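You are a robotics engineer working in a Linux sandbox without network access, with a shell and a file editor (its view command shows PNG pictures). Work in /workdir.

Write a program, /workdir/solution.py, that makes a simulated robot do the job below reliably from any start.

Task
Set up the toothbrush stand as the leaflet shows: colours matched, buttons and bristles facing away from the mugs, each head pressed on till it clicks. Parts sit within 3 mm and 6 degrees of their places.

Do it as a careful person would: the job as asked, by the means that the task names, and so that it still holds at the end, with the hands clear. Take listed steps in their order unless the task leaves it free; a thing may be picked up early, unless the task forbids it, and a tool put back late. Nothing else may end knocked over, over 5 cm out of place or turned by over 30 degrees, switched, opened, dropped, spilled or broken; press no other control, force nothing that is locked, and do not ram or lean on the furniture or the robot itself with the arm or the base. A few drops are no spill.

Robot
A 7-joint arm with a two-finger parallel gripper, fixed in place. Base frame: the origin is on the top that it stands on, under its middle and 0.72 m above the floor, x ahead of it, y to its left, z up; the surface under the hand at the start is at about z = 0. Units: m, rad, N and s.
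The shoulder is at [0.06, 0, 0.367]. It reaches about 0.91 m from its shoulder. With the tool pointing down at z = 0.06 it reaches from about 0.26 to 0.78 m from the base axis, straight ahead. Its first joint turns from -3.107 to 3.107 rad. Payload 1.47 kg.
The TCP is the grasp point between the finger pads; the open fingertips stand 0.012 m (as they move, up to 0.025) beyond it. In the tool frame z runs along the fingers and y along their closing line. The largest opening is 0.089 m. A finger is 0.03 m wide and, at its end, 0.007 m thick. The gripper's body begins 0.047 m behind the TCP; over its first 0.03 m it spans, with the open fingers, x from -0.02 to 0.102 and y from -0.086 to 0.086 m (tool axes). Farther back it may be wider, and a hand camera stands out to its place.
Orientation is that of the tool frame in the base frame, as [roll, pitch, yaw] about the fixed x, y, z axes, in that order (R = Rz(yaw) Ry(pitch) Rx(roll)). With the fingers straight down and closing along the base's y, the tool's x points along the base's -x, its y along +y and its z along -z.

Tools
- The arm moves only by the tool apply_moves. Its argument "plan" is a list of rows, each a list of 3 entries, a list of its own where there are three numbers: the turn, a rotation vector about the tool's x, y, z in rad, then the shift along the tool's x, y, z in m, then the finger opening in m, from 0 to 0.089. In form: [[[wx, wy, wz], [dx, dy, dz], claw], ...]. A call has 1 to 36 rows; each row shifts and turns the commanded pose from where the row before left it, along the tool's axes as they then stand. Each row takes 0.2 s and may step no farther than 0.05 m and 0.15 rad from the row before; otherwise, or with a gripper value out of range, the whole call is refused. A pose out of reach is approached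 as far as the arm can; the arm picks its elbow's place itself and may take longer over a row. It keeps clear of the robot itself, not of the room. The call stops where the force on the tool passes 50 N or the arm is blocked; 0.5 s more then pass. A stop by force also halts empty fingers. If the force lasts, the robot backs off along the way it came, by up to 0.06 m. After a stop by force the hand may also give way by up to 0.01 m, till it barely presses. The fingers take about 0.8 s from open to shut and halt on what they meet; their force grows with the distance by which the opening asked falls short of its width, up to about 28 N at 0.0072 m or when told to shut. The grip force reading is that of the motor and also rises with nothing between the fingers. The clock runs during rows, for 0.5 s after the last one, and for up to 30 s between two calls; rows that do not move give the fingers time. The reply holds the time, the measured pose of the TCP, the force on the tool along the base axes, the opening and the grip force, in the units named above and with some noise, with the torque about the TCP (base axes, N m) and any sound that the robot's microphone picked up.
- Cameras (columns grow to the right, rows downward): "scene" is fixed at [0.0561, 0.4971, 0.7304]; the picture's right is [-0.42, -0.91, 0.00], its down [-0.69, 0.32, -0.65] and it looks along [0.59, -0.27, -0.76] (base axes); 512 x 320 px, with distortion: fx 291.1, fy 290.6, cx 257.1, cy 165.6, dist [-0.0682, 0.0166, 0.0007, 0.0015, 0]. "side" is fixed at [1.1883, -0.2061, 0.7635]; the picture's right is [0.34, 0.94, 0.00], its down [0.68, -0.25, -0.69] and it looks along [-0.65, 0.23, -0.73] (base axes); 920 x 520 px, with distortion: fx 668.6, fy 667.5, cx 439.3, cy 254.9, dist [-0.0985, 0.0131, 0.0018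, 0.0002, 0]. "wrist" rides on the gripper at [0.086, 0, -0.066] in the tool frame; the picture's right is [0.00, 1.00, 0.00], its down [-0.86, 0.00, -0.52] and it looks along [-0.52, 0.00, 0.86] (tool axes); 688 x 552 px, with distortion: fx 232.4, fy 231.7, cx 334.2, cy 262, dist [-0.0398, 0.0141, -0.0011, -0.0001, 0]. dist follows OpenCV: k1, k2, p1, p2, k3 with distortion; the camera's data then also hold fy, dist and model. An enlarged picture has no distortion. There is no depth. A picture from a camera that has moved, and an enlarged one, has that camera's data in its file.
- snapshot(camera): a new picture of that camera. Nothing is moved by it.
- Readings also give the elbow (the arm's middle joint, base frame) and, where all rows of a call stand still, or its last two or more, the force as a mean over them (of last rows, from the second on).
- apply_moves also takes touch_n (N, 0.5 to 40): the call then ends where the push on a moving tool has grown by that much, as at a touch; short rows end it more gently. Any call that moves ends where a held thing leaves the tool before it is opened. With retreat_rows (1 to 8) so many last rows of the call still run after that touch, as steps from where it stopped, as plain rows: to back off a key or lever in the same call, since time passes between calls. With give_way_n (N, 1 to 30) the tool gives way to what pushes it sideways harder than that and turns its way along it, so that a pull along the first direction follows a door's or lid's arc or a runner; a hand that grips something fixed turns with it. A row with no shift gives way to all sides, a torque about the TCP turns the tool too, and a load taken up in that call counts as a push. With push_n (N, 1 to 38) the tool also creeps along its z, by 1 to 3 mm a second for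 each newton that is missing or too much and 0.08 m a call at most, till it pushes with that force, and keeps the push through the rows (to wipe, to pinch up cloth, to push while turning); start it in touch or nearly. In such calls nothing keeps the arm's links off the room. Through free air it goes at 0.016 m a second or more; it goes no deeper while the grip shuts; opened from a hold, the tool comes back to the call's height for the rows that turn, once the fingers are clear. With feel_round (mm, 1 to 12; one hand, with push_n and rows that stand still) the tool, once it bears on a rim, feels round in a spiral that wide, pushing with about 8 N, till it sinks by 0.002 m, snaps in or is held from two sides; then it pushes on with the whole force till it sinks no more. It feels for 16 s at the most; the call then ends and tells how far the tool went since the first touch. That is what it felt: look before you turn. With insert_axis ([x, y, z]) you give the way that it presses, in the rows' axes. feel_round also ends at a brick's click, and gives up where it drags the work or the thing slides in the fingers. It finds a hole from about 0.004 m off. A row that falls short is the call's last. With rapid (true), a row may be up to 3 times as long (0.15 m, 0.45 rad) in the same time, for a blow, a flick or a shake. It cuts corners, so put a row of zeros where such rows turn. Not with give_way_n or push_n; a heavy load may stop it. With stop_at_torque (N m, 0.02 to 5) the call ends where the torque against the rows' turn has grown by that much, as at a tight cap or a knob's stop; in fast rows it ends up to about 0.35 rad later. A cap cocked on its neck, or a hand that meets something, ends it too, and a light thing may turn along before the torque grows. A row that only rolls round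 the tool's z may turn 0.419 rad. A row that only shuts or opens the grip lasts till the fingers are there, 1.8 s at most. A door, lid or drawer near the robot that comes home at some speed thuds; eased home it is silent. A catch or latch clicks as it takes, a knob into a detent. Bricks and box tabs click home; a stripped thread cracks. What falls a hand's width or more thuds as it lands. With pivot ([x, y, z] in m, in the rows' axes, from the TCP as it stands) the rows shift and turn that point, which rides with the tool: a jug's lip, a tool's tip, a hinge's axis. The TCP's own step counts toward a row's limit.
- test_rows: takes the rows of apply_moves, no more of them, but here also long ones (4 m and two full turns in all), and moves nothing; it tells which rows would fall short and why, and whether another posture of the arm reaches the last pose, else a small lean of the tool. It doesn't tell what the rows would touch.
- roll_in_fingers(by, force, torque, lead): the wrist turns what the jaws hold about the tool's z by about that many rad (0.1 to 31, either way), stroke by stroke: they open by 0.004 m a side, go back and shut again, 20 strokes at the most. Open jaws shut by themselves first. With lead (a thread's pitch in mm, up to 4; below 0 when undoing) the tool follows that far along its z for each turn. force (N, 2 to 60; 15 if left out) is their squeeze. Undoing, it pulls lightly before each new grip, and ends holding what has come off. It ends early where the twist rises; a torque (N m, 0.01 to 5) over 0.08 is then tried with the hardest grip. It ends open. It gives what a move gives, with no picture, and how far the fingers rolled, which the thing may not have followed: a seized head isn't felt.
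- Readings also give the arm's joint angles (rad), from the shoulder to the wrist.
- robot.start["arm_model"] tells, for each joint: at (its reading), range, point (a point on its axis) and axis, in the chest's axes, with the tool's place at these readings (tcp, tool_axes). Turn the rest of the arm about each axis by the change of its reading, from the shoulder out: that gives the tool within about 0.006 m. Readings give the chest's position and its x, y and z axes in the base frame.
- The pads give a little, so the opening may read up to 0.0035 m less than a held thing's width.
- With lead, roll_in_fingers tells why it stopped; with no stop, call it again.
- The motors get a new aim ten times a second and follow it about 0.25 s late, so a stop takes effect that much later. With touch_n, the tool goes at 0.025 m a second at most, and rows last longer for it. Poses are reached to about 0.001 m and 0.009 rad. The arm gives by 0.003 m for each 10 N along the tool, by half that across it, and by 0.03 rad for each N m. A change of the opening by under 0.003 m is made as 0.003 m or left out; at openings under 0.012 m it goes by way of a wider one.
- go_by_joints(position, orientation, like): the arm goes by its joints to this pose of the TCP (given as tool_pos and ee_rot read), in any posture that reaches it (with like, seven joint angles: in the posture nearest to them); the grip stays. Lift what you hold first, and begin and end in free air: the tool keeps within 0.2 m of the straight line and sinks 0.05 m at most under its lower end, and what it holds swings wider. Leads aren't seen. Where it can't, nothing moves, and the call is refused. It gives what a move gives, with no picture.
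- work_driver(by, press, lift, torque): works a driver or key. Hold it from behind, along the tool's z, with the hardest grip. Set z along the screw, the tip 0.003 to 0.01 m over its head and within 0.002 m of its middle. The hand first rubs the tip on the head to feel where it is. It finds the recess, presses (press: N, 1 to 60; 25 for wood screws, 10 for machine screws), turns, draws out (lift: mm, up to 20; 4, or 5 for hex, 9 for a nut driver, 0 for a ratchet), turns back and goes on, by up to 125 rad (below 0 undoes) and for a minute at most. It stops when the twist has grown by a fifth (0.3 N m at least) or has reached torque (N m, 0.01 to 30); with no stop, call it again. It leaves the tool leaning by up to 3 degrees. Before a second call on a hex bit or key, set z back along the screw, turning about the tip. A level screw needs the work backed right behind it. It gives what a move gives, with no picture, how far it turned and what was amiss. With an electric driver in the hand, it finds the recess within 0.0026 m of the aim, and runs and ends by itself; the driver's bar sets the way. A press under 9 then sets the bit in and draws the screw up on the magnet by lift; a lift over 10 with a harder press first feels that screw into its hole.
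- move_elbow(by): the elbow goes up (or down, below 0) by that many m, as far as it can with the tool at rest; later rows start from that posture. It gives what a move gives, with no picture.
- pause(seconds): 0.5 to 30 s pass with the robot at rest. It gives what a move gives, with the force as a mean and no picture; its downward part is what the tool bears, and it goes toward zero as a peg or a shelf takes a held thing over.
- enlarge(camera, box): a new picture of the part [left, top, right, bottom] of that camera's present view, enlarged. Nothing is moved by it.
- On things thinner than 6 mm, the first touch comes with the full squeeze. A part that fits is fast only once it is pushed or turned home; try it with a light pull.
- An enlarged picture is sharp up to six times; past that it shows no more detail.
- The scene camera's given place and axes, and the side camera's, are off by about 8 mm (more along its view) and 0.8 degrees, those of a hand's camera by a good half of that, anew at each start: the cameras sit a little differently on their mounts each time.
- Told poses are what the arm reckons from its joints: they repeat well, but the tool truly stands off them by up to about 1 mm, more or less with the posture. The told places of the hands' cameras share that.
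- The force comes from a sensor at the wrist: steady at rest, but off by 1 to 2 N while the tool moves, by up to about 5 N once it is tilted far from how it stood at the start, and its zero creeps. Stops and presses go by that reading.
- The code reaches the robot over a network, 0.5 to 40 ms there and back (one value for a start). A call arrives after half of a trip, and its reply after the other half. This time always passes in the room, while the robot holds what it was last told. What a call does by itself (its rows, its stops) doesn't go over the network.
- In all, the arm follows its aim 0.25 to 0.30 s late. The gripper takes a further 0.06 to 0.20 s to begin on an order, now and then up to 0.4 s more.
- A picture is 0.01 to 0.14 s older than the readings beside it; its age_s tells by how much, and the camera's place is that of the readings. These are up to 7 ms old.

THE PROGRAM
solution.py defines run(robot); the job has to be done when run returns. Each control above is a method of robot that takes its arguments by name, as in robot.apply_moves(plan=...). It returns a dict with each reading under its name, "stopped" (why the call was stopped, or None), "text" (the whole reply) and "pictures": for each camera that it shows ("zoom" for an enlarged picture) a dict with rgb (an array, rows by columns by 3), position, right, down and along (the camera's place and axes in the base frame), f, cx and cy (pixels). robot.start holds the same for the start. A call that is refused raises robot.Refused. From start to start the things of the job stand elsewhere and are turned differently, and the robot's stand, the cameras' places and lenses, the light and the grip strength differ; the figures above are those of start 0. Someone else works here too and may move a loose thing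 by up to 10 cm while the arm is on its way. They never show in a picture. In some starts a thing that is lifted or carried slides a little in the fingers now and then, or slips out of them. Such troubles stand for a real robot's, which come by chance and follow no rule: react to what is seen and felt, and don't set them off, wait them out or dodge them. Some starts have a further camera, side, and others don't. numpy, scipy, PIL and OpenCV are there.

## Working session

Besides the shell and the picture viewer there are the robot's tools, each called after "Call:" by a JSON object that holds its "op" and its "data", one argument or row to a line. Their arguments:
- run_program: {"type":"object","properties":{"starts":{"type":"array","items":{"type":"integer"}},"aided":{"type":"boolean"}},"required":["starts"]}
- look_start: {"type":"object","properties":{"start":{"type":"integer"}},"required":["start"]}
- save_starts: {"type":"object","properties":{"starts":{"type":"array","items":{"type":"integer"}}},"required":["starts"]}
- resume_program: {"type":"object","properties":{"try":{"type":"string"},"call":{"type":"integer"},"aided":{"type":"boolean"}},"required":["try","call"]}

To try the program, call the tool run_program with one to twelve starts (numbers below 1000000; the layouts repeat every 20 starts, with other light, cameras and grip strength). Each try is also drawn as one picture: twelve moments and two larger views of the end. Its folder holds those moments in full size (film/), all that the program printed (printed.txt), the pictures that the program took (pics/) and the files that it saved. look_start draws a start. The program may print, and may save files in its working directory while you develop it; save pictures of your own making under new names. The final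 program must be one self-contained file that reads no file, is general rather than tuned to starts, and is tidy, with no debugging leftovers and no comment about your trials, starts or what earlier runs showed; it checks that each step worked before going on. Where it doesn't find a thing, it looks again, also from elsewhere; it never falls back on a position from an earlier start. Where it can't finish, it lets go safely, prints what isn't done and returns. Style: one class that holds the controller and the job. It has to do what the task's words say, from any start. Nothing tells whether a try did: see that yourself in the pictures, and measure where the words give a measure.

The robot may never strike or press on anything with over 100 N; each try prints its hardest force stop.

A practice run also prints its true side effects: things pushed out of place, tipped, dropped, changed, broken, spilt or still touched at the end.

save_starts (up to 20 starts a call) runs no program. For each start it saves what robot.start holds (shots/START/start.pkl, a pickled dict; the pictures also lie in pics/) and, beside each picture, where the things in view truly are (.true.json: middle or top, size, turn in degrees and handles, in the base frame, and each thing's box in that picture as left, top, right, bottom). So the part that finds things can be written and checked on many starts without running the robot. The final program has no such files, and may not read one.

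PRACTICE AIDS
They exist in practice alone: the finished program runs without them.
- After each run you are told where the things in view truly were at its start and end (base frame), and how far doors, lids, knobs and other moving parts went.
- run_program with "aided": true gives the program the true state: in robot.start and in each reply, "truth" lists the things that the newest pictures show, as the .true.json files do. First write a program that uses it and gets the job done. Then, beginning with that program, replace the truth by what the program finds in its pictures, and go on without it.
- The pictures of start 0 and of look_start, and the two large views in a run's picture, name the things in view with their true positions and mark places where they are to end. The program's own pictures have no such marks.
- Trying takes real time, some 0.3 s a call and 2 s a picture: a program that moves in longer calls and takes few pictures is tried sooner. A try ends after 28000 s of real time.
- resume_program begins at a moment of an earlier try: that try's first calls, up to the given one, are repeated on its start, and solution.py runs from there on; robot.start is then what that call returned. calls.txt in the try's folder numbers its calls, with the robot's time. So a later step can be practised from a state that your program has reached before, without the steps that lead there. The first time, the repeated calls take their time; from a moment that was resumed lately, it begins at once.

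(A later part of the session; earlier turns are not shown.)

View /workdir/v/o.png

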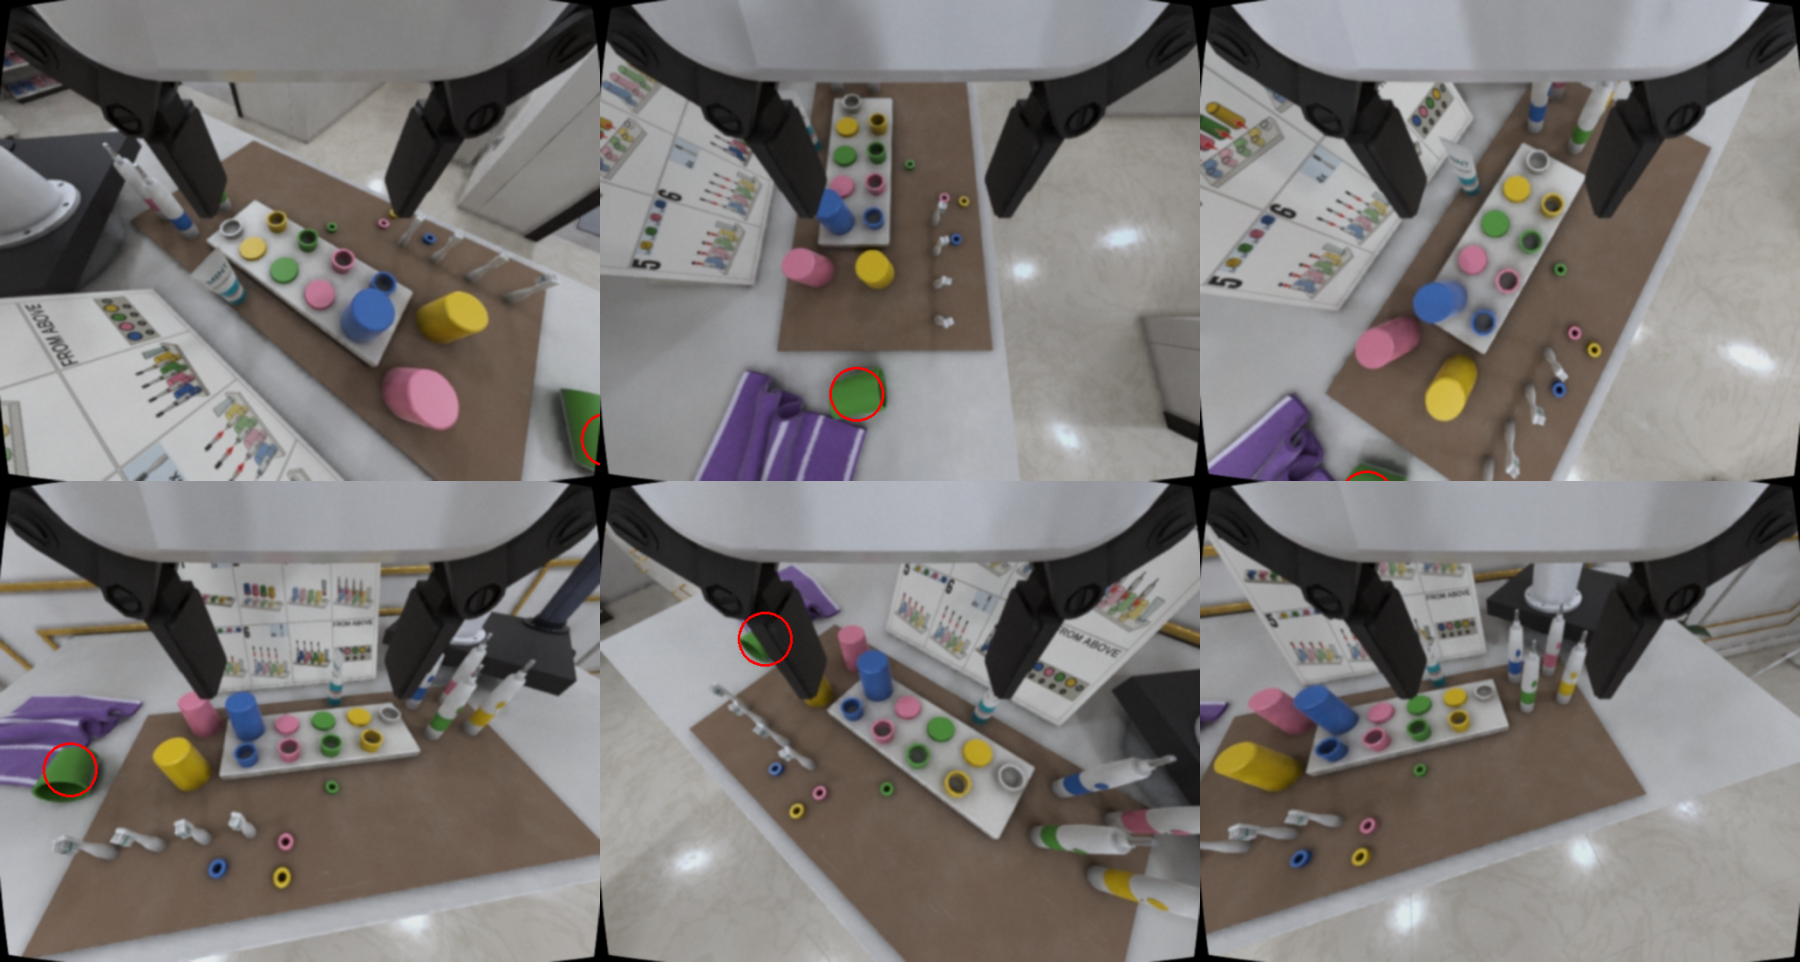

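```bash
cd /workdir && ls && wc -l src/*.py && cat src/a_shapes.py
```

```text
build.py
cal0.npy
cal_fixf.npy
cal_freef,sp.npy
cal_freef.npy
d1.txt
d2.txt
dev.py
dry.py
ds.py
e1.py
e2.py
ed.py
ev.py
h.txt
hl.py
hs.py
layouts.pkl
lg.py
lib0.py
m_parts.py
m_rect.py
m_stand.py
mklay.py
mont.py
pics
rp.py
runs
sb.py
sheet.py
shots
solution.py
sr.py
src
src_011
src_015
src_016
start0
stats.py
sv.py
t1.py
t10.py
t11.py
t12.py
t13.py
t14.py
t15.py
t16.py
t17.py
t18.py
t19.py
t2.py
t20.py
t21.py
t22.py
t23.py
t24.py
t25.py
t3.py
t30.py
t31.py
t32.py
t33.py
t34.py
t35.py
t4.py
t5.py
t6.py
t7.py
t8.py
t9.py
v
vis0.py
x_drop.py
x_env.py
x_survey.py
  261 src/a_shapes.py
  226 src/b_vision.py
  176 src/c_search.py
  298 src/d_arm.py
   43 src/dbg.py
  238 src/e_look.py
  169 src/f_plan.py
  380 src/g_job.py
    3 src/z_run.py
 1794 total
"""Set up the toothbrush stand in the leaflet's order: mugs, toothpaste, handles, rings, heads.

Every part is a few convex solids whose outlines are fitted to the pictures of the hand camera.
A part's frame has its origin in the middle of its foot and z up; buttons and bristles face -y.
The stand's frame has x along the row, toward the toothpaste, and y toward the mugs.
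"""
from contextlib import suppress
from functools import lru_cache
from itertools import permutations, product
from types import SimpleNamespace

import cv2
import numpy as np
from scipy.spatial import ConvexHull, cKDTree
from scipy.spatial.transform import Rotation

MM = 0.001
DEG = np.pi / 180
UP = np.array([0.0, 0.0, 1.0])
OPEN = 0.089
TRIES = 8

COLOURS = ("blue", "pink", "green", "yellow")
ORDER = ("mug", "tube", "handle", "ring", "head")
# Hue from and to (degrees), least saturation, and least saturation under a sheen, after white balance.
HUES = {"blue": (200, 240, 0.30, 0.12), "pink": (318, 368, 0.22, 0.10), "green": (75, 140, 0.28, 0.12),
        "yellow": (36, 64, 0.50, 0.17), "teal": (148, 198, 0.28, 0.12)}

PLATE = 18 * MM
ROW = (-105 * MM, -35 * MM, 35 * MM, 105 * MM)
PAD_Y = 65 * MM
CUP = (163 * MM, 58 * MM)
SHOULDER, NECK, SHAFT = 122 * MM, 132 * MM, 151 * MM
HEIGHT = {"mug": 72 * MM, "tube": 120 * MM, "handle": SHAFT, "ring": 10 * MM, "head": 76 * MM}
# The turn about its axis after which a part looks the same again.
PERIOD = {"mug": 15 * DEG, "tube": np.pi, "handle": 2 * np.pi, "ring": 15 * DEG, "head": 2 * np.pi}
ROUND = ("mug", "ring")


def frame(axes=None, origin=(0, 0, 0)):
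    pose = np.eye(4)
    if axes is not None:
        pose[:3, :3] = axes
    pose[:3, 3] = origin
    return pose


def turn(vector):
    return cv2.Rodrigues(np.asarray(vector, float))[0]


def turn_between(a, b):
    """Rotation vector, in the outer axes, that takes pose a to pose b."""
    return Rotation.from_matrix(b[:3, :3] @ a[:3, :3].T).as_rotvec()


def is_near(a, b, shift, angle):
    return np.linalg.norm(a[:3, 3] - b[:3, 3]) < shift and np.linalg.norm(turn_between(a, b)) < angle


def upright(x, y, z, yaw=0.0):
    return frame(turn(UP * yaw), (x, y, z))


def shifted(pose, by):
    return frame(pose[:3, :3], pose[:3, 3] + by)


def raised(pose, by):
    return shifted(pose, UP * by)


def leaning(pose, angle):
    """The pose tipped about its origin toward every side."""
    return [pose @ frame(turn(turn(UP * side * DEG) @ [angle, 0, 0])) for side in range(0, 360, 30)]


def twisted(pose, twist, about):
    """The pose after a shift and a turn (six numbers) in the frame `about`."""
    return about @ frame(turn(twist[3:]), twist[:3]) @ inverse(about) @ pose


def inverse(pose):
    return frame(pose[:3, :3].T, -pose[:3, :3].T @ pose[:3, 3])


def carry(pose, points):
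    return np.asarray(points) @ pose[:3, :3].T + pose[:3, 3]


def wrap(angle, period=2 * np.pi):
    return (angle + period / 2) % period - period / 2


def yaw_of(pose):
    return np.arctan2(pose[1, 0] - pose[0, 1], pose[0, 0] + pose[1, 1])


def tilt_of(pose):
    return np.arccos(np.clip(pose[2, 2], -1, 1))


def heading_of(tool):
    return np.arctan2(tool[1, 1], tool[0, 1]) - np.pi / 2


def pointing(heading, lean):
    """Tool axes with the camera looking toward `heading` and the fingers swung that way by `lean`."""
    return turn(UP * heading) @ np.diag([-1.0, 1.0, -1.0]) @ turn([0, -lean, 0])


def solid(paint, points_mm, traced=True):
    points = np.asarray(points_mm, float) * MM
    hull = ConvexHull(points)
    middle = (points.min(0) + points.max(0)) / 2
    return SimpleNamespace(paint=paint, traced=traced and paint != "red", points=points[hull.vertices],
                           faces=points[hull.simplices], planes=np.unique(hull.equations.round(7), axis=0),
                           middle=middle, radius=np.linalg.norm(points - middle, axis=1).max())


def oval(half_x, half_y, z, at=(0, 0), count=32):
    angle = np.arange(count) * 2 * np.pi / count
    return np.c_[at[0] + half_x * np.cos(angle), at[1] + half_y * np.sin(angle), np.full(count, z)]


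def lathe(paint, *profile, at=(0, 0), traced=True):
    return solid(paint, np.vstack([oval(r, r, z, at) for r, z in profile]), traced)


def block(paint, xs, ys, zs, traced=True):
    return solid(paint, list(product(xs, ys, zs)), traced)


def rounded_block(paint, xs, ys, zs, radius):
    ball = np.array([p for p in product((-1, 0, 1), repeat=3) if any(p)], float)
    ball *= radius / np.linalg.norm(ball, axis=1, keepdims=True)
    corners = product(*[(low + radius, high - radius) for low, high in (xs, ys, zs)])
    return solid(paint, np.vstack([ball + corner for corner in corners]))


def tube_part(paint, *heights):
    return solid(paint, np.vstack([oval(13.1 + 0.074 * z, 0.6 + 14.3 * max(0, 1 - ((z - 20) / 93) ** 2.15), z)
                                   for z in heights]))


@lru_cache(maxsize=None)
def shape_of(kind, colour):
    """The solids of a part, in millimetres; the stand's colour is that of its four places."""
    if kind == "mug":
        return [lathe(colour, (28.35, 0), (24.5, 70), (22.5, 72))]
    if kind == "ring":
        return [lathe(colour, (9.2, 0), (9.8, 0.6), (9.8, 9.4), (9.2, 10))]
    if kind == "tube":
        return [lathe("teal", (15.1, 0), (15.1, 20)), tube_part("white", 20, 34), tube_part("red", 34, 39),
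                tube_part("teal", 39, 48, 57.5), tube_part("white", 57.5, 72, 86, 100, 113),
                tube_part("white", 113, 119.8), tube_part("dark", 119.8, 120)]
    if kind == "handle":
        rim = oval(5.2, 8.7, 0)
        rim[:, 2] = -np.sqrt(13.7 ** 2 - rim[:, 0] ** 2)
        button = np.vstack([rim, oval(4.8, 8.05, -14)])[:, [0, 2, 1]] + [0, 0, 78]
        return [lathe("white", (12.7, 0), (13.6, 1), (13.6, 26)),
                lathe(colour, (13.65, 26), (13.65, 58)),
                lathe("white", (13.6, 58), (13.6, 88), (10.8, 121), (10, 122)),
                lathe("white", (5.1, 122), (5.1, 131.4), (4.5, 132)),
                lathe("steel", (3, 132), (3, 149.5), (1.8, 151)),
                solid(colour, button)]
    if kind == "head":
        return [lathe("white", (6.8, 0), (7.25, 0.5), (7.25, 18), (3.8, 40)),
                lathe("white", (3.8, 40), (3.4, 53)),
                rounded_block("white", (-5.9, 5.9), (-2.5, 2.85), (52, 76), 2.3),
                block("white", (-4.1, 4.1), (-11.1, -2.5), (54.4, 63.3)),
                block("teal", (-4.1, 4.1), (-11.1, -2.5), (63.3, 66.4)),
                block("white", (-4.1, 4.1), (-11.1, -2.5), (66.4, 74.5))]
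    solids = [block("white", (-145, 189), (-25, 101), (-18, 0), traced=False),
              lathe("white", (19.5, 0), (19.5, 14), at=np.divide(CUP, MM), traced=False)]
    for x, paint in zip(np.divide(ROW, MM), colour):
        solids.append(lathe(paint, (23.65, 0), (22.25, 7.2), at=(x, PAD_Y / MM)))
        solids.append(lathe(paint, (17.9, 0), (17.9, 21.4), (17.2, 22.1), at=(x, 0)))
    return solids


def squashed(shape, across, share):
    """The solids pressed together to this share of their size along the direction `across`."""
    scale = np.eye(3) - (1 - share) * np.outer(across, across)
    return [solid(body.paint, body.points @ scale / MM) for body in shape]


def fingertip(opening):
    """How far the fingertips stand beyond the TCP; they swing on links as they close."""
    return np.sqrt(0.055 ** 2 - (opening / 2 - 0.009) ** 2) - 0.030


@lru_cache(maxsize=None)
def hand_shape(opening):
    """The solids of the gripper in the tool frame, the two pads first."""
    tip, half = fingertip(opening) / MM, opening / 2 / MM
    pad = [*product((-13, 13), (0, 7), (1,)), *product((-15, 15), (0, 8), (-3,)), *product((-15, 15), (0, 10), (-37,))]
    knuckle = [*product((-14, 14), (4, 14), (-16,)), *product((-14, 14), (4, 27), (-46,)),
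               *product((-15, 15), (10, 41), (-62,))]
    link = [*product((-15, 15), (10, 41), (-62,)), *product((-15, 15), (30 - half, 55 - half), (-95 - tip,))]
    fingers = [solid("hand", (np.array(points) + [0, half, tip]) * [1, side, 1])
               for points in (pad, knuckle, link) for side in (-1, 1)]
    return fingers + [solid("hand", [*product((-20, 20), (-36, 36), (-45,)), *product((-21, 21), (-54, 54), (-60,)),
                                     *product((-38, 38), (-45, 45), (-150,))]),
                      block("hand", (-57, -30), (-22, 22), (-130, -81))]


CAMERA_BODY = [solid("hand", [(x, y, z) for x, z in ((74, -71), (94, -59), (108, -82), (88, -94)) for y in (-18, 18)]),
               solid("hand", [*product((20,), (-6, 6), (-125, -105)), *product((75,), (-6, 6), (-92, -72))])]


def spread_over(solids, gap):
    """Points spread over the solids' surfaces."""
    points = []
    for face in np.concatenate([body.faces for body in solids]):
        count = int(np.ptp(face, axis=0).max() / gap) + 1
        a, b = np.triu_indices(count + 1)
        points.append(np.c_[a, b - a, count - b] @ face / count)
    points = np.vstack(points)
    points = points[np.argsort(-np.hypot(points[:, 0], points[:, 1]) - points[:, 2])]
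    return points[np.unique((points // gap).astype(int), axis=0, return_index=True)[1]]


@lru_cache(maxsize=None)
def skin_of(kind, colour):
    return spread_over(shape_of(kind, colour), (8 if kind == "stand" else 4) * MM)


@lru_cache(maxsize=None)
def hand_skin(opening):
    return spread_over(hand_shape(opening) + CAMERA_BODY, 8 * MM)


def skin(thing, pose=None):
    return carry(thing.pose if pose is None else pose, skin_of(thing.kind, thing.colour))


def distance_to(solids, points):
    """A lower bound of the least distance from the points to the solids."""
    least = np.inf
    for body in solids:
        near = points[np.linalg.norm(points - body.middle, axis=1) < body.radius + 0.05]
        if len(near):
            least = min(least, (near @ body.planes[:, :3].T + body.planes[:, 3]).max(1).min())
    return least


def lowest(solids, pose):
    return min(carry(pose, body.points)[:, 2].min() for body in solids)


def new_thing(kind, colour, pose=None):
    return SimpleNamespace(kind=kind, colour=colour, pose=pose, shape=shape_of(kind, colour),
                           name=f"{colour} {kind}" if colour in COLOURS else kind, seat=None,
                           done=False, clicked=False, tries=0, failed=[])


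def is_lying(thing):
    return tilt_of(thing.pose) > 35 * DEG
```

```bash
cd /workdir && cat src/b_vision.py
```

```text
def white_of(rgb):
    """The colour cast of a picture, from its bright and nearly grey pixels."""
    pixels = rgb[::3, ::3].reshape(-1, 3).astype(float) + 1
    pixels = pixels[pixels.max(1) < 252]
    pixels = pixels[pixels.mean(1) >= np.median(pixels.mean(1))]
    shares = pixels / pixels.mean(1, keepdims=True)
    tinge = np.ptp(shares / np.median(shares, axis=0), axis=1)
    return np.median(shares[tinge <= max(0.2, tinge.min())], axis=0)


def make_view(picture, white):
    """A picture without distortion or colour cast, with its camera's told pose."""
    focal = np.array([picture["f"], picture.get("fy", picture["f"])], float)
    centre = np.array([picture["cx"], picture["cy"]], float)
    rgb = picture["rgb"]
    if picture.get("dist") is not None:
        matrix = np.array([[focal[0], 0, centre[0]], [0, focal[1], centre[1]], [0, 0, 1]])
        rgb = cv2.undistort(rgb, matrix, np.array(picture["dist"], float))
    image = cv2.GaussianBlur(np.minimum(rgb / (255 * white), 1 / white.max()).astype(np.float32), (0, 0), 0.8)
    hue, saturation, value = cv2.split(cv2.cvtColor(image, cv2.COLOR_RGB2HSV))
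    masks, tints = {}, {}
    for paint, (low, high, least, faint) in HUES.items():
        in_hue = ((hue - low) % 360 < high - low) & (value > 0.1)
        masks[paint], tints[paint] = in_hue & (saturation > least), in_hue & (saturation > faint)
    masks["white"] = masks["steel"] = (saturation < 0.16) & (value > 0.27)
    tints["white"] = tints["steel"] = saturation * value < 0.16 * np.maximum(value, 0.3)
    masks["dark"], tints["dark"] = value < 0.3, tints["white"] & (value < 0.45)
    axes = Rotation.from_matrix(np.array([picture[k] for k in ("right", "down", "along")]).T).as_matrix()
    told = frame(axes, picture["position"])
    return SimpleNamespace(told=told, pose=told, focal=focal, centre=centre, masks=masks, tints=tints, hand=[],
                           size=np.array(rgb.shape[1::-1]), lab=cv2.cvtColor(image, cv2.COLOR_RGB2Lab))


def depth_in(view, points):
    return (points - view.pose[:3, 3]) @ view.pose[:3, 2]


def project(view, points):
    local = (points - view.pose[:3, 3]) @ view.pose[:3, :3]
    return local[..., :2] / np.maximum(local[..., 2:], MM) * view.focal + view.centre


def rays_of(view, pixels):
    return np.c_[(pixels - view.centre) / view.focal, np.ones(len(pixels))] @ view.pose[:3, :3].T


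def in_frame(view, pixels, margin=0):
    return ((pixels >= margin) & (pixels <= view.size - 1 - margin)).all(-1)


def painted(view, paint, pixels, faintly=False):
    index = np.clip(np.rint(pixels), 0, view.size - 1).astype(int)
    return (view.tints if faintly else view.masks)[paint][index[..., 1], index[..., 0]]


def first_hits(view, pixels, things):
    """For each pixel the thing, the solid and the paint that its ray meets first (-1, -1, "" for none)."""
    rays = rays_of(view, pixels)
    rays /= np.linalg.norm(rays, axis=1, keepdims=True)
    nearest = np.full(len(rays), np.inf)
    which, piece, paint = np.full(len(rays), -1), np.full(len(rays), -1), np.full(len(rays), "", "U8")
    for i, thing in enumerate(things):
        eye, local = carry(inverse(thing.pose), view.pose[:3, 3]), rays @ thing.pose[:3, :3]
        for j, body in enumerate(thing.shape):
            to = body.middle - eye
            near = np.flatnonzero(to @ to - (local @ to) ** 2 < body.radius ** 2)
            if not len(near):
                continue
            slope = local[near] @ body.planes[:, :3].T
            slope[slope == 0] = 1e-12
            reach = -(body.planes[:, :3] @ eye + body.planes[:, 3]) / slope
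            enter = np.where(slope < 0, reach, -np.inf).max(1)
            hit = (enter > 0) & (enter < np.where(slope > 0, reach, np.inf).min(1)) & (enter < nearest[near])
            near = near[hit]
            nearest[near], which[near], piece[near], paint[near] = enter[hit], i, j, body.paint
    return which, piece, paint


def outline(view, thing, others=(), count=60):
    """Points on the thing's visible outlines and colour borders, with outward normals in the picture."""
    points, normals, owner = [np.empty((0, 3))], [np.empty((0, 2))], []
    for j, body in enumerate(thing.shape):
        corners = carry(thing.pose, body.points)
        if not body.traced or depth_in(view, corners).min() < 10 * MM:
            continue
        pixels = project(view, corners)
        a = cv2.convexHull(pixels.astype(np.float32), returnPoints=False)[:, 0]
        b = np.roll(a, -1)
        sides = pixels[b] - pixels[a]
        lengths = np.linalg.norm(sides, axis=1) + 1e-9
        ends = np.cumsum(lengths)
        gap = max(2.0, ends[-1] / count)
        along = np.arange(gap / 2, ends[-1], gap)
        k = np.searchsorted(ends, along)
        back = ((ends[k] - along) / lengths[k])[:, None]
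        points.append(corners[a[k]] * back + corners[b[k]] * (1 - back))
        normals.append(sides[k, ::-1] * [1, -1] / lengths[k, None])
        owner += [j] * len(k)
    points, normals, owner = np.vstack(points), np.vstack(normals), np.array(owner, int)
    pixels = project(view, points)
    which, piece, paint = first_hits(view, np.vstack([pixels - 1.5 * normals, pixels + 1.5 * normals]),
                                     [thing, *view.hand, *others])
    inner, outer = slice(len(pixels)), slice(len(pixels), None)
    keep = (in_frame(view, pixels, 4) & (which[inner] == 0) & (piece[inner] == owner) & (paint[outer] != "hand")
            & ((paint[inner] != paint[outer]) | ((which[outer] > 0) & (paint[inner] == "white"))))
    return SimpleNamespace(points=points[keep], pixels=pixels[keep], normals=normals[keep],
                           paint=paint[inner][keep], piece=owner[keep])


def tally(views, thing, others=(), slack=1.2 * MM):
    """For each solid: how many outline points show its paint inside and not outside, and how many were tried."""
    hits, counts = np.zeros(len(thing.shape)), np.zeros(len(thing.shape))
    for view in views:
        line = outline(view, thing, others, count=40)
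        step = np.maximum(1.5, slack * view.focal[0] / depth_in(view, line.points))[:, None] * line.normals
        for paint in set(line.paint) - {"steel"}:
            own = line.paint == paint
            good = (painted(view, paint, (line.pixels - step)[own], faintly=paint != "white")
                    & ~painted(view, paint, (line.pixels + step)[own]))
            np.add.at(hits, line.piece[own], good)
            np.add.at(counts, line.piece[own], 1)
    return hits, counts


def likeness(views, thing, others=()):
    """From 0 to 1: how well the thing's outlines match the pictures."""
    hits, counts = tally(views, thing, others)
    weights = np.array([1.0 if body.paint in HUES else 0.4 for body in thing.shape]) * np.minimum(counts, 12)
    return float(weights @ (hits / np.maximum(counts, 1)) / max(weights.sum(), 12))


def is_gone(view, thing, others):
    """Whether the picture shows most of the thing's place, and other colours there than the thing's."""
    points = skin(thing)
    if depth_in(view, points).min() < 30 * MM:
        return False
    pixels = project(view, points[::len(points) // 150 + 1])
    which, _, paints = first_hits(view, pixels, [thing, *view.hand, *others])
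    seen = (which == 0) & in_frame(view, pixels, 12)
    for margin in ((-18, 18), (18, 18)):
        seen &= first_hits(view, pixels + margin, view.hand)[0] < 0
    if seen.sum() < 0.6 * max((which >= 0).sum(), 20):
        return False
    shares = [painted(view, paint, pixels[seen & (paints == paint)], faintly=paint != "white").mean()
              for paint in set(paints[seen]) - {"red", "dark"} if (paints[seen] == paint).sum() > 15]
    return min(shares, default=1) < 0.25


def find_edges(view, line, reach):
    """How far along each normal the picture's edge lies (pixels), and how much to trust it."""
    steps = np.arange(-np.ceil(reach) - 3, np.ceil(reach) + 3.1, 0.5)
    track = line.pixels[:, None] + line.normals[:, None] * steps[:, None]
    lab = cv2.remap(view.lab, track.astype(np.float32), None, cv2.INTER_LINEAR, borderMode=cv2.BORDER_REPLICATE)
    grey = np.isin(line.paint, ("white", "steel"))
    lab[np.isin(line.paint, list(HUES)), :, 0] *= 0.3
    slope = np.linalg.norm(lab[:, 2:] - lab[:, :-2], axis=2)
    inside, beyond = np.zeros((2, *track.shape[:2]), bool)
    for paint in set(line.paint):
        own = line.paint == paint
        inside[own] = painted(view, paint, track[own], faintly=True)
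        beyond[own] = painted(view, paint, track[own], faintly=paint in ("white", "steel"))
    before, here, after = slope[:, 4:-6], slope[:, 5:-5], slope[:, 6:-4]
    fitting = inside[:, :-12] * np.where(beyond[:, 12:], np.where(grey, 0.5, 0.0)[:, None], 1.0)
    trust = (here >= before) * (here >= after) * fitting * np.minimum(here / 5, 1) ** 2
    steps = steps[6:-6]
    best = (np.arange(len(trust)), np.argmax(trust * here ** 0.25 / (1 + (steps / reach) ** 2), axis=1))
    bend = np.minimum(before[best] - 2 * here[best] + after[best], -1e-6)
    return steps[best[1]] + 0.25 * (before[best] - after[best]) / bend, trust[best]


def support(views, thing, others=()):
    """From 0 to 1: how much of the thing's outline lies right on edges of the pictures."""
    marks = [np.zeros(10)]
    for view in views:
        line = outline(view, thing, others)
        if len(line.pixels):
            slack = max(1.0, 0.3 * MM * view.focal[0] / depth_in(view, line.points).mean())
            miss, trust = find_edges(view, line, 2 * slack)
            marks.append(np.minimum(2 * trust, 1) * np.exp(-0.5 * (miss / slack) ** 2))
    return float(np.concatenate(marks).mean())


def quality(views, thing, others=()):
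    """From 0 to 2; about 1 and more where the thing is truly there."""
    return likeness(views, thing, others) + support(views, thing, others)


def pixel_rates(view, line, about):
    """How each outline point moves along its normal for a twist of the thing in the frame `about`."""
    local = carry(inverse(view.pose), line.points)
    scaled = line.normals * view.focal / local[:, 2:]
    rate = np.c_[scaled, -(scaled * local[:, :2]).sum(1) / local[:, 2]] @ view.pose[:3, :3].T @ about[:3, :3]
    return np.c_[rate, np.cross(carry(inverse(about), line.points), rate)]


def solve_edges(rates, misses, trust, spread, drift, sigma):
    """The robust least-squares step, with the drift so far held back by the spreads `sigma`."""
    step = np.zeros(len(sigma))
    for widen in (4, 2, 1, 1):
        weights = 0.5 * trust / (1 + ((misses - rates @ step) / (widen * spread)) ** 2) ** 2
        normal = rates.T @ (rates * weights[:, None]) + np.diag(sigma ** -2.0)
        step = np.linalg.solve(normal, rates.T @ (weights * misses) - drift / sigma ** 2)
    return step


def fit(views, thing, sigma, others=(), about=None, reach=4 * MM):
    """Move the thing's outlines onto the pictures' edges; `sigma` is its freedom in the frame `about`."""
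    first, sigma = thing.pose, np.maximum(sigma, 1e-6)
    about = first if about is None else about
    drift = np.zeros(6)
    for share in (1, 0.7, 0.45, 0.3, 0.15, 0.1):
        parts = []
        for view in views:
            line = outline(view, thing, others)
            if len(line.pixels):
                span = max(2.5, share * reach * view.focal[0] / depth_in(view, line.points).mean())
                parts.append((pixel_rates(view, line, about @ frame(None, drift[:3])),
                              *find_edges(view, line, span), np.full(len(line.pixels), max(1.0, span / 3))))
        if not parts:
            break
        drift += solve_edges(*map(np.concatenate, zip(*parts)), drift, sigma)
        thing.pose = twisted(first, drift, about)
    return quality(views, thing, others)
```

```bash
cd /workdir && cat src/c_search.py
```

```text
# Where a part must (+1) and must not (-1) show a paint ("own": its colour): millimetres along its
# axis, toward the camera and to both sides.
PROBES = {
    "mug": [("own", 1, 36, 0, 0), ("own", 1, 8, 26, 0), ("own", 1, 36, 0, 20), ("own", 1, 66, -15, 0),
            ("own", -1, 36, 0, 34), ("own", -1, 78, -28, 0), ("own", -1, -5, 32, 0)],
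    "ring": [("own", 1, 7, 9, 0), ("own", 1, 9, 0, 7.5), ("own", 1, 9, -7.5, 0),
             ("own", -1, 7, 0, 15), ("own", -1, 13, -13, 0), ("own", -1, -3, 13, 0)],
    "handle": [("own", 1, 42, 13.5, 0), ("own", 1, 42, 10, 8), ("white", 1, 12, 13.5, 0), ("white", 1, 105, 12, 0),
               ("own", -1, 42, 0, 19), ("own", -1, 12, 13.5, 0)],
    "tube": [("teal", 1, 10, 15, 0), ("teal", 1, 10, 11, 9), ("teal", 1, 48, 14, 0), ("white", 1, 105, 0, 0),
             ("teal", -1, 10, 0, 21), ("teal", -1, -6, 18, 0)],
    "head": [("thin", 1, 10, 2, 0), ("white", 1, 2, 4, 0), ("white", 1, 26, 0, 0), ("white", 1, 70, 0, 0),
             ("white", -1, 8, 0, 12), ("white", -1, 36, 0, 12), ("white", -1, -3, 11, 0)]}
# The ways that a fallen part's axis may point.
ANY_AXIS = [UP] + [turn(UP * yaw * DEG) @ turn([tilt * DEG, 0, 0]) @ UP
                   for tilt in (20, 55, 75, 90, 105, 125) for yaw in range(0, 360, 30 if tilt == 20 else 12)]


def unexplained(view, things, paints):
    """The picture with masks that leave out what these things account for of these paints."""
    masks = {paint: mask.astype(np.uint8) for paint, mask in view.masks.items()}
    for thing in things:
        for body in thing.shape:
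            corners = carry(thing.pose, body.points)
            if body.paint in paints and depth_in(view, corners).min() > 10 * MM:
                hull = cv2.convexHull(project(view, corners).astype(np.int32))
                cv2.fillConvexPoly(masks[body.paint], hull, 0)
                cv2.polylines(masks[body.paint], [hull], True, 0, 2)
    masks["thin"] = cv2.morphologyEx(masks["white"], cv2.MORPH_TOPHAT, np.ones((23, 23), np.uint8))
    return SimpleNamespace(**{**vars(view), "masks": {paint: mask > 0 for paint, mask in masks.items()}})


def probes_of(thing):
    return [(thing.colour if paint == "own" else paint, sign, z * MM, front * MM, way * side * MM)
            for paint, sign, z, front, side in PROBES[thing.kind] for way in ((1, -1) if side else (1,))]


def votes_for(views, paint, points):
    """In how many of the pictures each point has this paint."""
    pixels = (project(view, points) for view in views)
    return sum(painted(view, paint, at) & in_frame(view, at) for view, at in zip(views, pixels))


def probe_scores(views, thing, feet, axis):
    """How well the part would match the pictures with its foot at each of `feet` and this axis."""
    probes = probes_of(thing)
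    signs = np.array([probe[1] for probe in probes])
    weights = np.where(signs > 0, 1 / (signs > 0).sum(), -1 / (signs < 0).sum())
    total, count = np.zeros(len(feet)), np.zeros(len(feet))
    for view in views:
        front = view.pose[:3, 3] - feet
        end = np.sign(front @ axis)[:, None]
        front -= np.outer(front @ axis, axis)
        front /= np.linalg.norm(front, axis=1, keepdims=True) + 1e-9
        side = np.cross(axis, front)
        pixels = [project(view, feet + z * axis + f * front * (1 if 0 < z < HEIGHT[thing.kind] else end) + s * side)
                  for _, _, z, f, s in probes]
        score = np.maximum(weights @ [painted(view, probe[0], at) for probe, at in zip(probes, pixels)], 0)
        seen = in_frame(view, np.array(pixels)).all(0)
        total += seen * score ** 2
        count += seen * np.where(score > 0, 1, 0.3)
    return total / (count + 1)


def peaks(scores, points, apart, count):
    found, scores = [], scores.copy()
    while len(found) < count and len(scores) and scores.max() > 0.1:
        found.append(int(scores.argmax()))
        scores[np.linalg.norm(points - points[found[-1]], axis=1) < apart] = 0
    return found


def guesses_for(views, thing, marks, axes, count):
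    """The likeliest poses of a part with one of these axes and its first probe at one of the marks."""
    paint, _, height, _, _ = probes_of(thing)[0]
    votes = votes_for(views, paint, marks)
    best = np.argsort(-votes - np.random.default_rng(0).uniform(0, 2, len(votes)))[:500000 // len(axes)]
    marks = marks[best[votes[best] >= max(2, votes.max() // 2)]]
    ends = np.vstack([np.c_[marks - height * axis, marks + (HEIGHT[thing.kind] - height) * axis] for axis in axes])
    scores = np.concatenate([probe_scores(views, thing, marks - height * axis, axis) for axis in axes])
    scores[ends[:, [2, 5]].min(1) < -5 * MM] = 0
    return [frame(Rotation.align_vectors([axes[k // len(marks)]], [UP])[0].as_matrix(), ends[k, :3])
            for k in peaks(scores, ends, 0.016 + HEIGHT[thing.kind] / 8, count)]


def best_spin(views, thing, others):
    """Turn a part that has a front about its axis to where it matches best."""
    if thing.kind in ROUND:
        return
    first, scores = thing.pose, []
    spins = np.arange(0, PERIOD[thing.kind] - DEG, 10 * DEG)
    for spin in spins:
        thing.pose = first @ upright(0, 0, 0, spin)
        scores.append(tally(views, thing, others, slack=0.8 * MM)[0].sum())
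    scores = np.array(scores)
    thing.pose = first @ upright(0, 0, 0, spins[np.argmax(2 * scores + np.roll(scores, 1) + np.roll(scores, -1))])


def fit_freely(views, thing, sigma, others):
    """Fit a part whose turn about its axis is unknown."""
    fit(views, thing, sigma * [1, 1, 1, 1, 1, 0], others)
    best_spin(views, thing, others)
    return fit(views, thing, sigma * [1, 1, 1, 1, 1, thing.kind not in ROUND], others)


def find_stand(view, height):
    """The best match for the stand in one picture: its score, pose and order of colours."""
    spots = []
    for colour in COLOURS:
        _, _, stats, middles = cv2.connectedComponentsWithStats(view.masks[colour].astype(np.uint8))
        rays = rays_of(view, middles[1:])
        depth = (height + 7 * MM - view.pose[2, 3]) / np.minimum(rays[:, 2], -1e-3)
        area = stats[1:, cv2.CC_STAT_AREA] * (depth / view.focal[0]) ** 2
        pads = (area > 4e-4) & (area < 6e-3) & (depth < 2)
        spots += list((view.pose[:3, 3] + rays * depth[:, None])[pads])
    marks = [[(x, PAD_Y, 7 * MM), (x - 14 * MM, PAD_Y, 7 * MM), (x + 14 * MM, PAD_Y, 7 * MM),
              (x - 16 * MM, 0, 18 * MM), (x + 16 * MM, 0, 18 * MM)] for x in ROW]
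    blanks = [(x + 35 * MM, y, 0) for x in ROW for y in (PAD_Y / 2, 90 * MM)]
    best = (0.0, None, None)
    for a, b in permutations(spots, 2):
        gap = np.linalg.norm(b - a) / (ROW[1] - ROW[0])
        places = round(gap)
        if not 1 <= places <= 3 or abs(gap - places) > 0.2:
            continue
        for first in range(4 - places):
            pose = upright(*(a + b)[:2] / 2, height, np.arctan2(*(b - a)[1::-1]))
            pose = pose @ frame(None, (-(ROW[first] + ROW[first + places]) / 2, -PAD_Y, 0))
            pixels = project(view, carry(pose, marks))
            shown = {c: (painted(view, c, pixels) & in_frame(view, pixels)).mean(1) for c in COLOURS}
            order = max(permutations(COLOURS), key=lambda o: sum(shown[c][i] for i, c in enumerate(o)))
            score = (0.8 * np.mean([shown[c][i] for i, c in enumerate(order)])
                     + 0.2 * painted(view, "white", project(view, carry(pose, blanks))).mean())
            if score > best[0]:
                best = (score, pose, order)
    return best


def triangulate(first, second):
    """Points in space from the features that two pictures share."""
    finder = cv2.SIFT_create(contrastThreshold=0.02)
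    (keys_a, marks_a), (keys_b, marks_b) = (finder.detectAndCompute((view.lab[..., 0] * 2.55).astype(np.uint8), None)
                                            for view in (first, second))
    if min(len(keys_a), len(keys_b)) < 2:
        return np.empty((0, 3))
    pairs = np.array([(keys_a[a.queryIdx].pt, keys_b[a.trainIdx].pt)
                      for a, b in cv2.BFMatcher().knnMatch(marks_a, marks_b, k=2)
                      if a.distance < 0.7 * b.distance]).reshape(-1, 2, 2)
    along_a, along_b = rays_of(first, pairs[:, 0]), rays_of(second, pairs[:, 1])
    across = np.cross(along_a, along_b)
    depth = (np.cross(second.pose[:3, 3] - first.pose[:3, 3], along_b) * across).sum(1) / ((across ** 2).sum(1) + 1e-12)
    points = first.pose[:3, 3] + along_a * depth[:, None]
    return points[(depth > 0.05) & (depth < 1) & (np.linalg.norm(project(second, points) - pairs[:, 1], axis=1) < 1.2)]


def sheet_through(points):
    """Points over the whole of the flat, upright sheet that most of these lie on: the leaflet."""
    if len(points) < 8:
        return np.empty((0, 3))
    trios = points[np.random.default_rng(0).integers(len(points), size=(300, 3))]
    normals = np.cross(trios[:, 1] - trios[:, 0], trios[:, 2] - trios[:, 0])
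    gaps = np.einsum("ijk,ik->ij", points - trios[:, :1], normals)
    points = points[max(abs(gaps) < 6 * MM * np.linalg.norm(normals, axis=1, keepdims=True), key=np.sum)]
    if len(points) < 8 or np.ptp(points[:, 2]) < 0.04:
        return np.empty((0, 3))
    middle = points.mean(0)
    normal = np.linalg.svd(points - middle, full_matrices=False)[2][2]
    if abs(normal[2]) > 0.7:
        return np.empty((0, 3))
    across = np.cross(normal, UP) / np.linalg.norm(normal[:2])
    rise = np.cross(across, normal) / np.linalg.norm(normal[:2])
    sides = (points - middle) @ across
    return np.array([middle + side * across + (z - middle[2]) * rise
                     for side in np.arange(sides.min() - 0.04, sides.max() + 0.05, 0.012)
                     for z in np.arange(0, points[:, 2].max() + 0.13, 0.012)])
```

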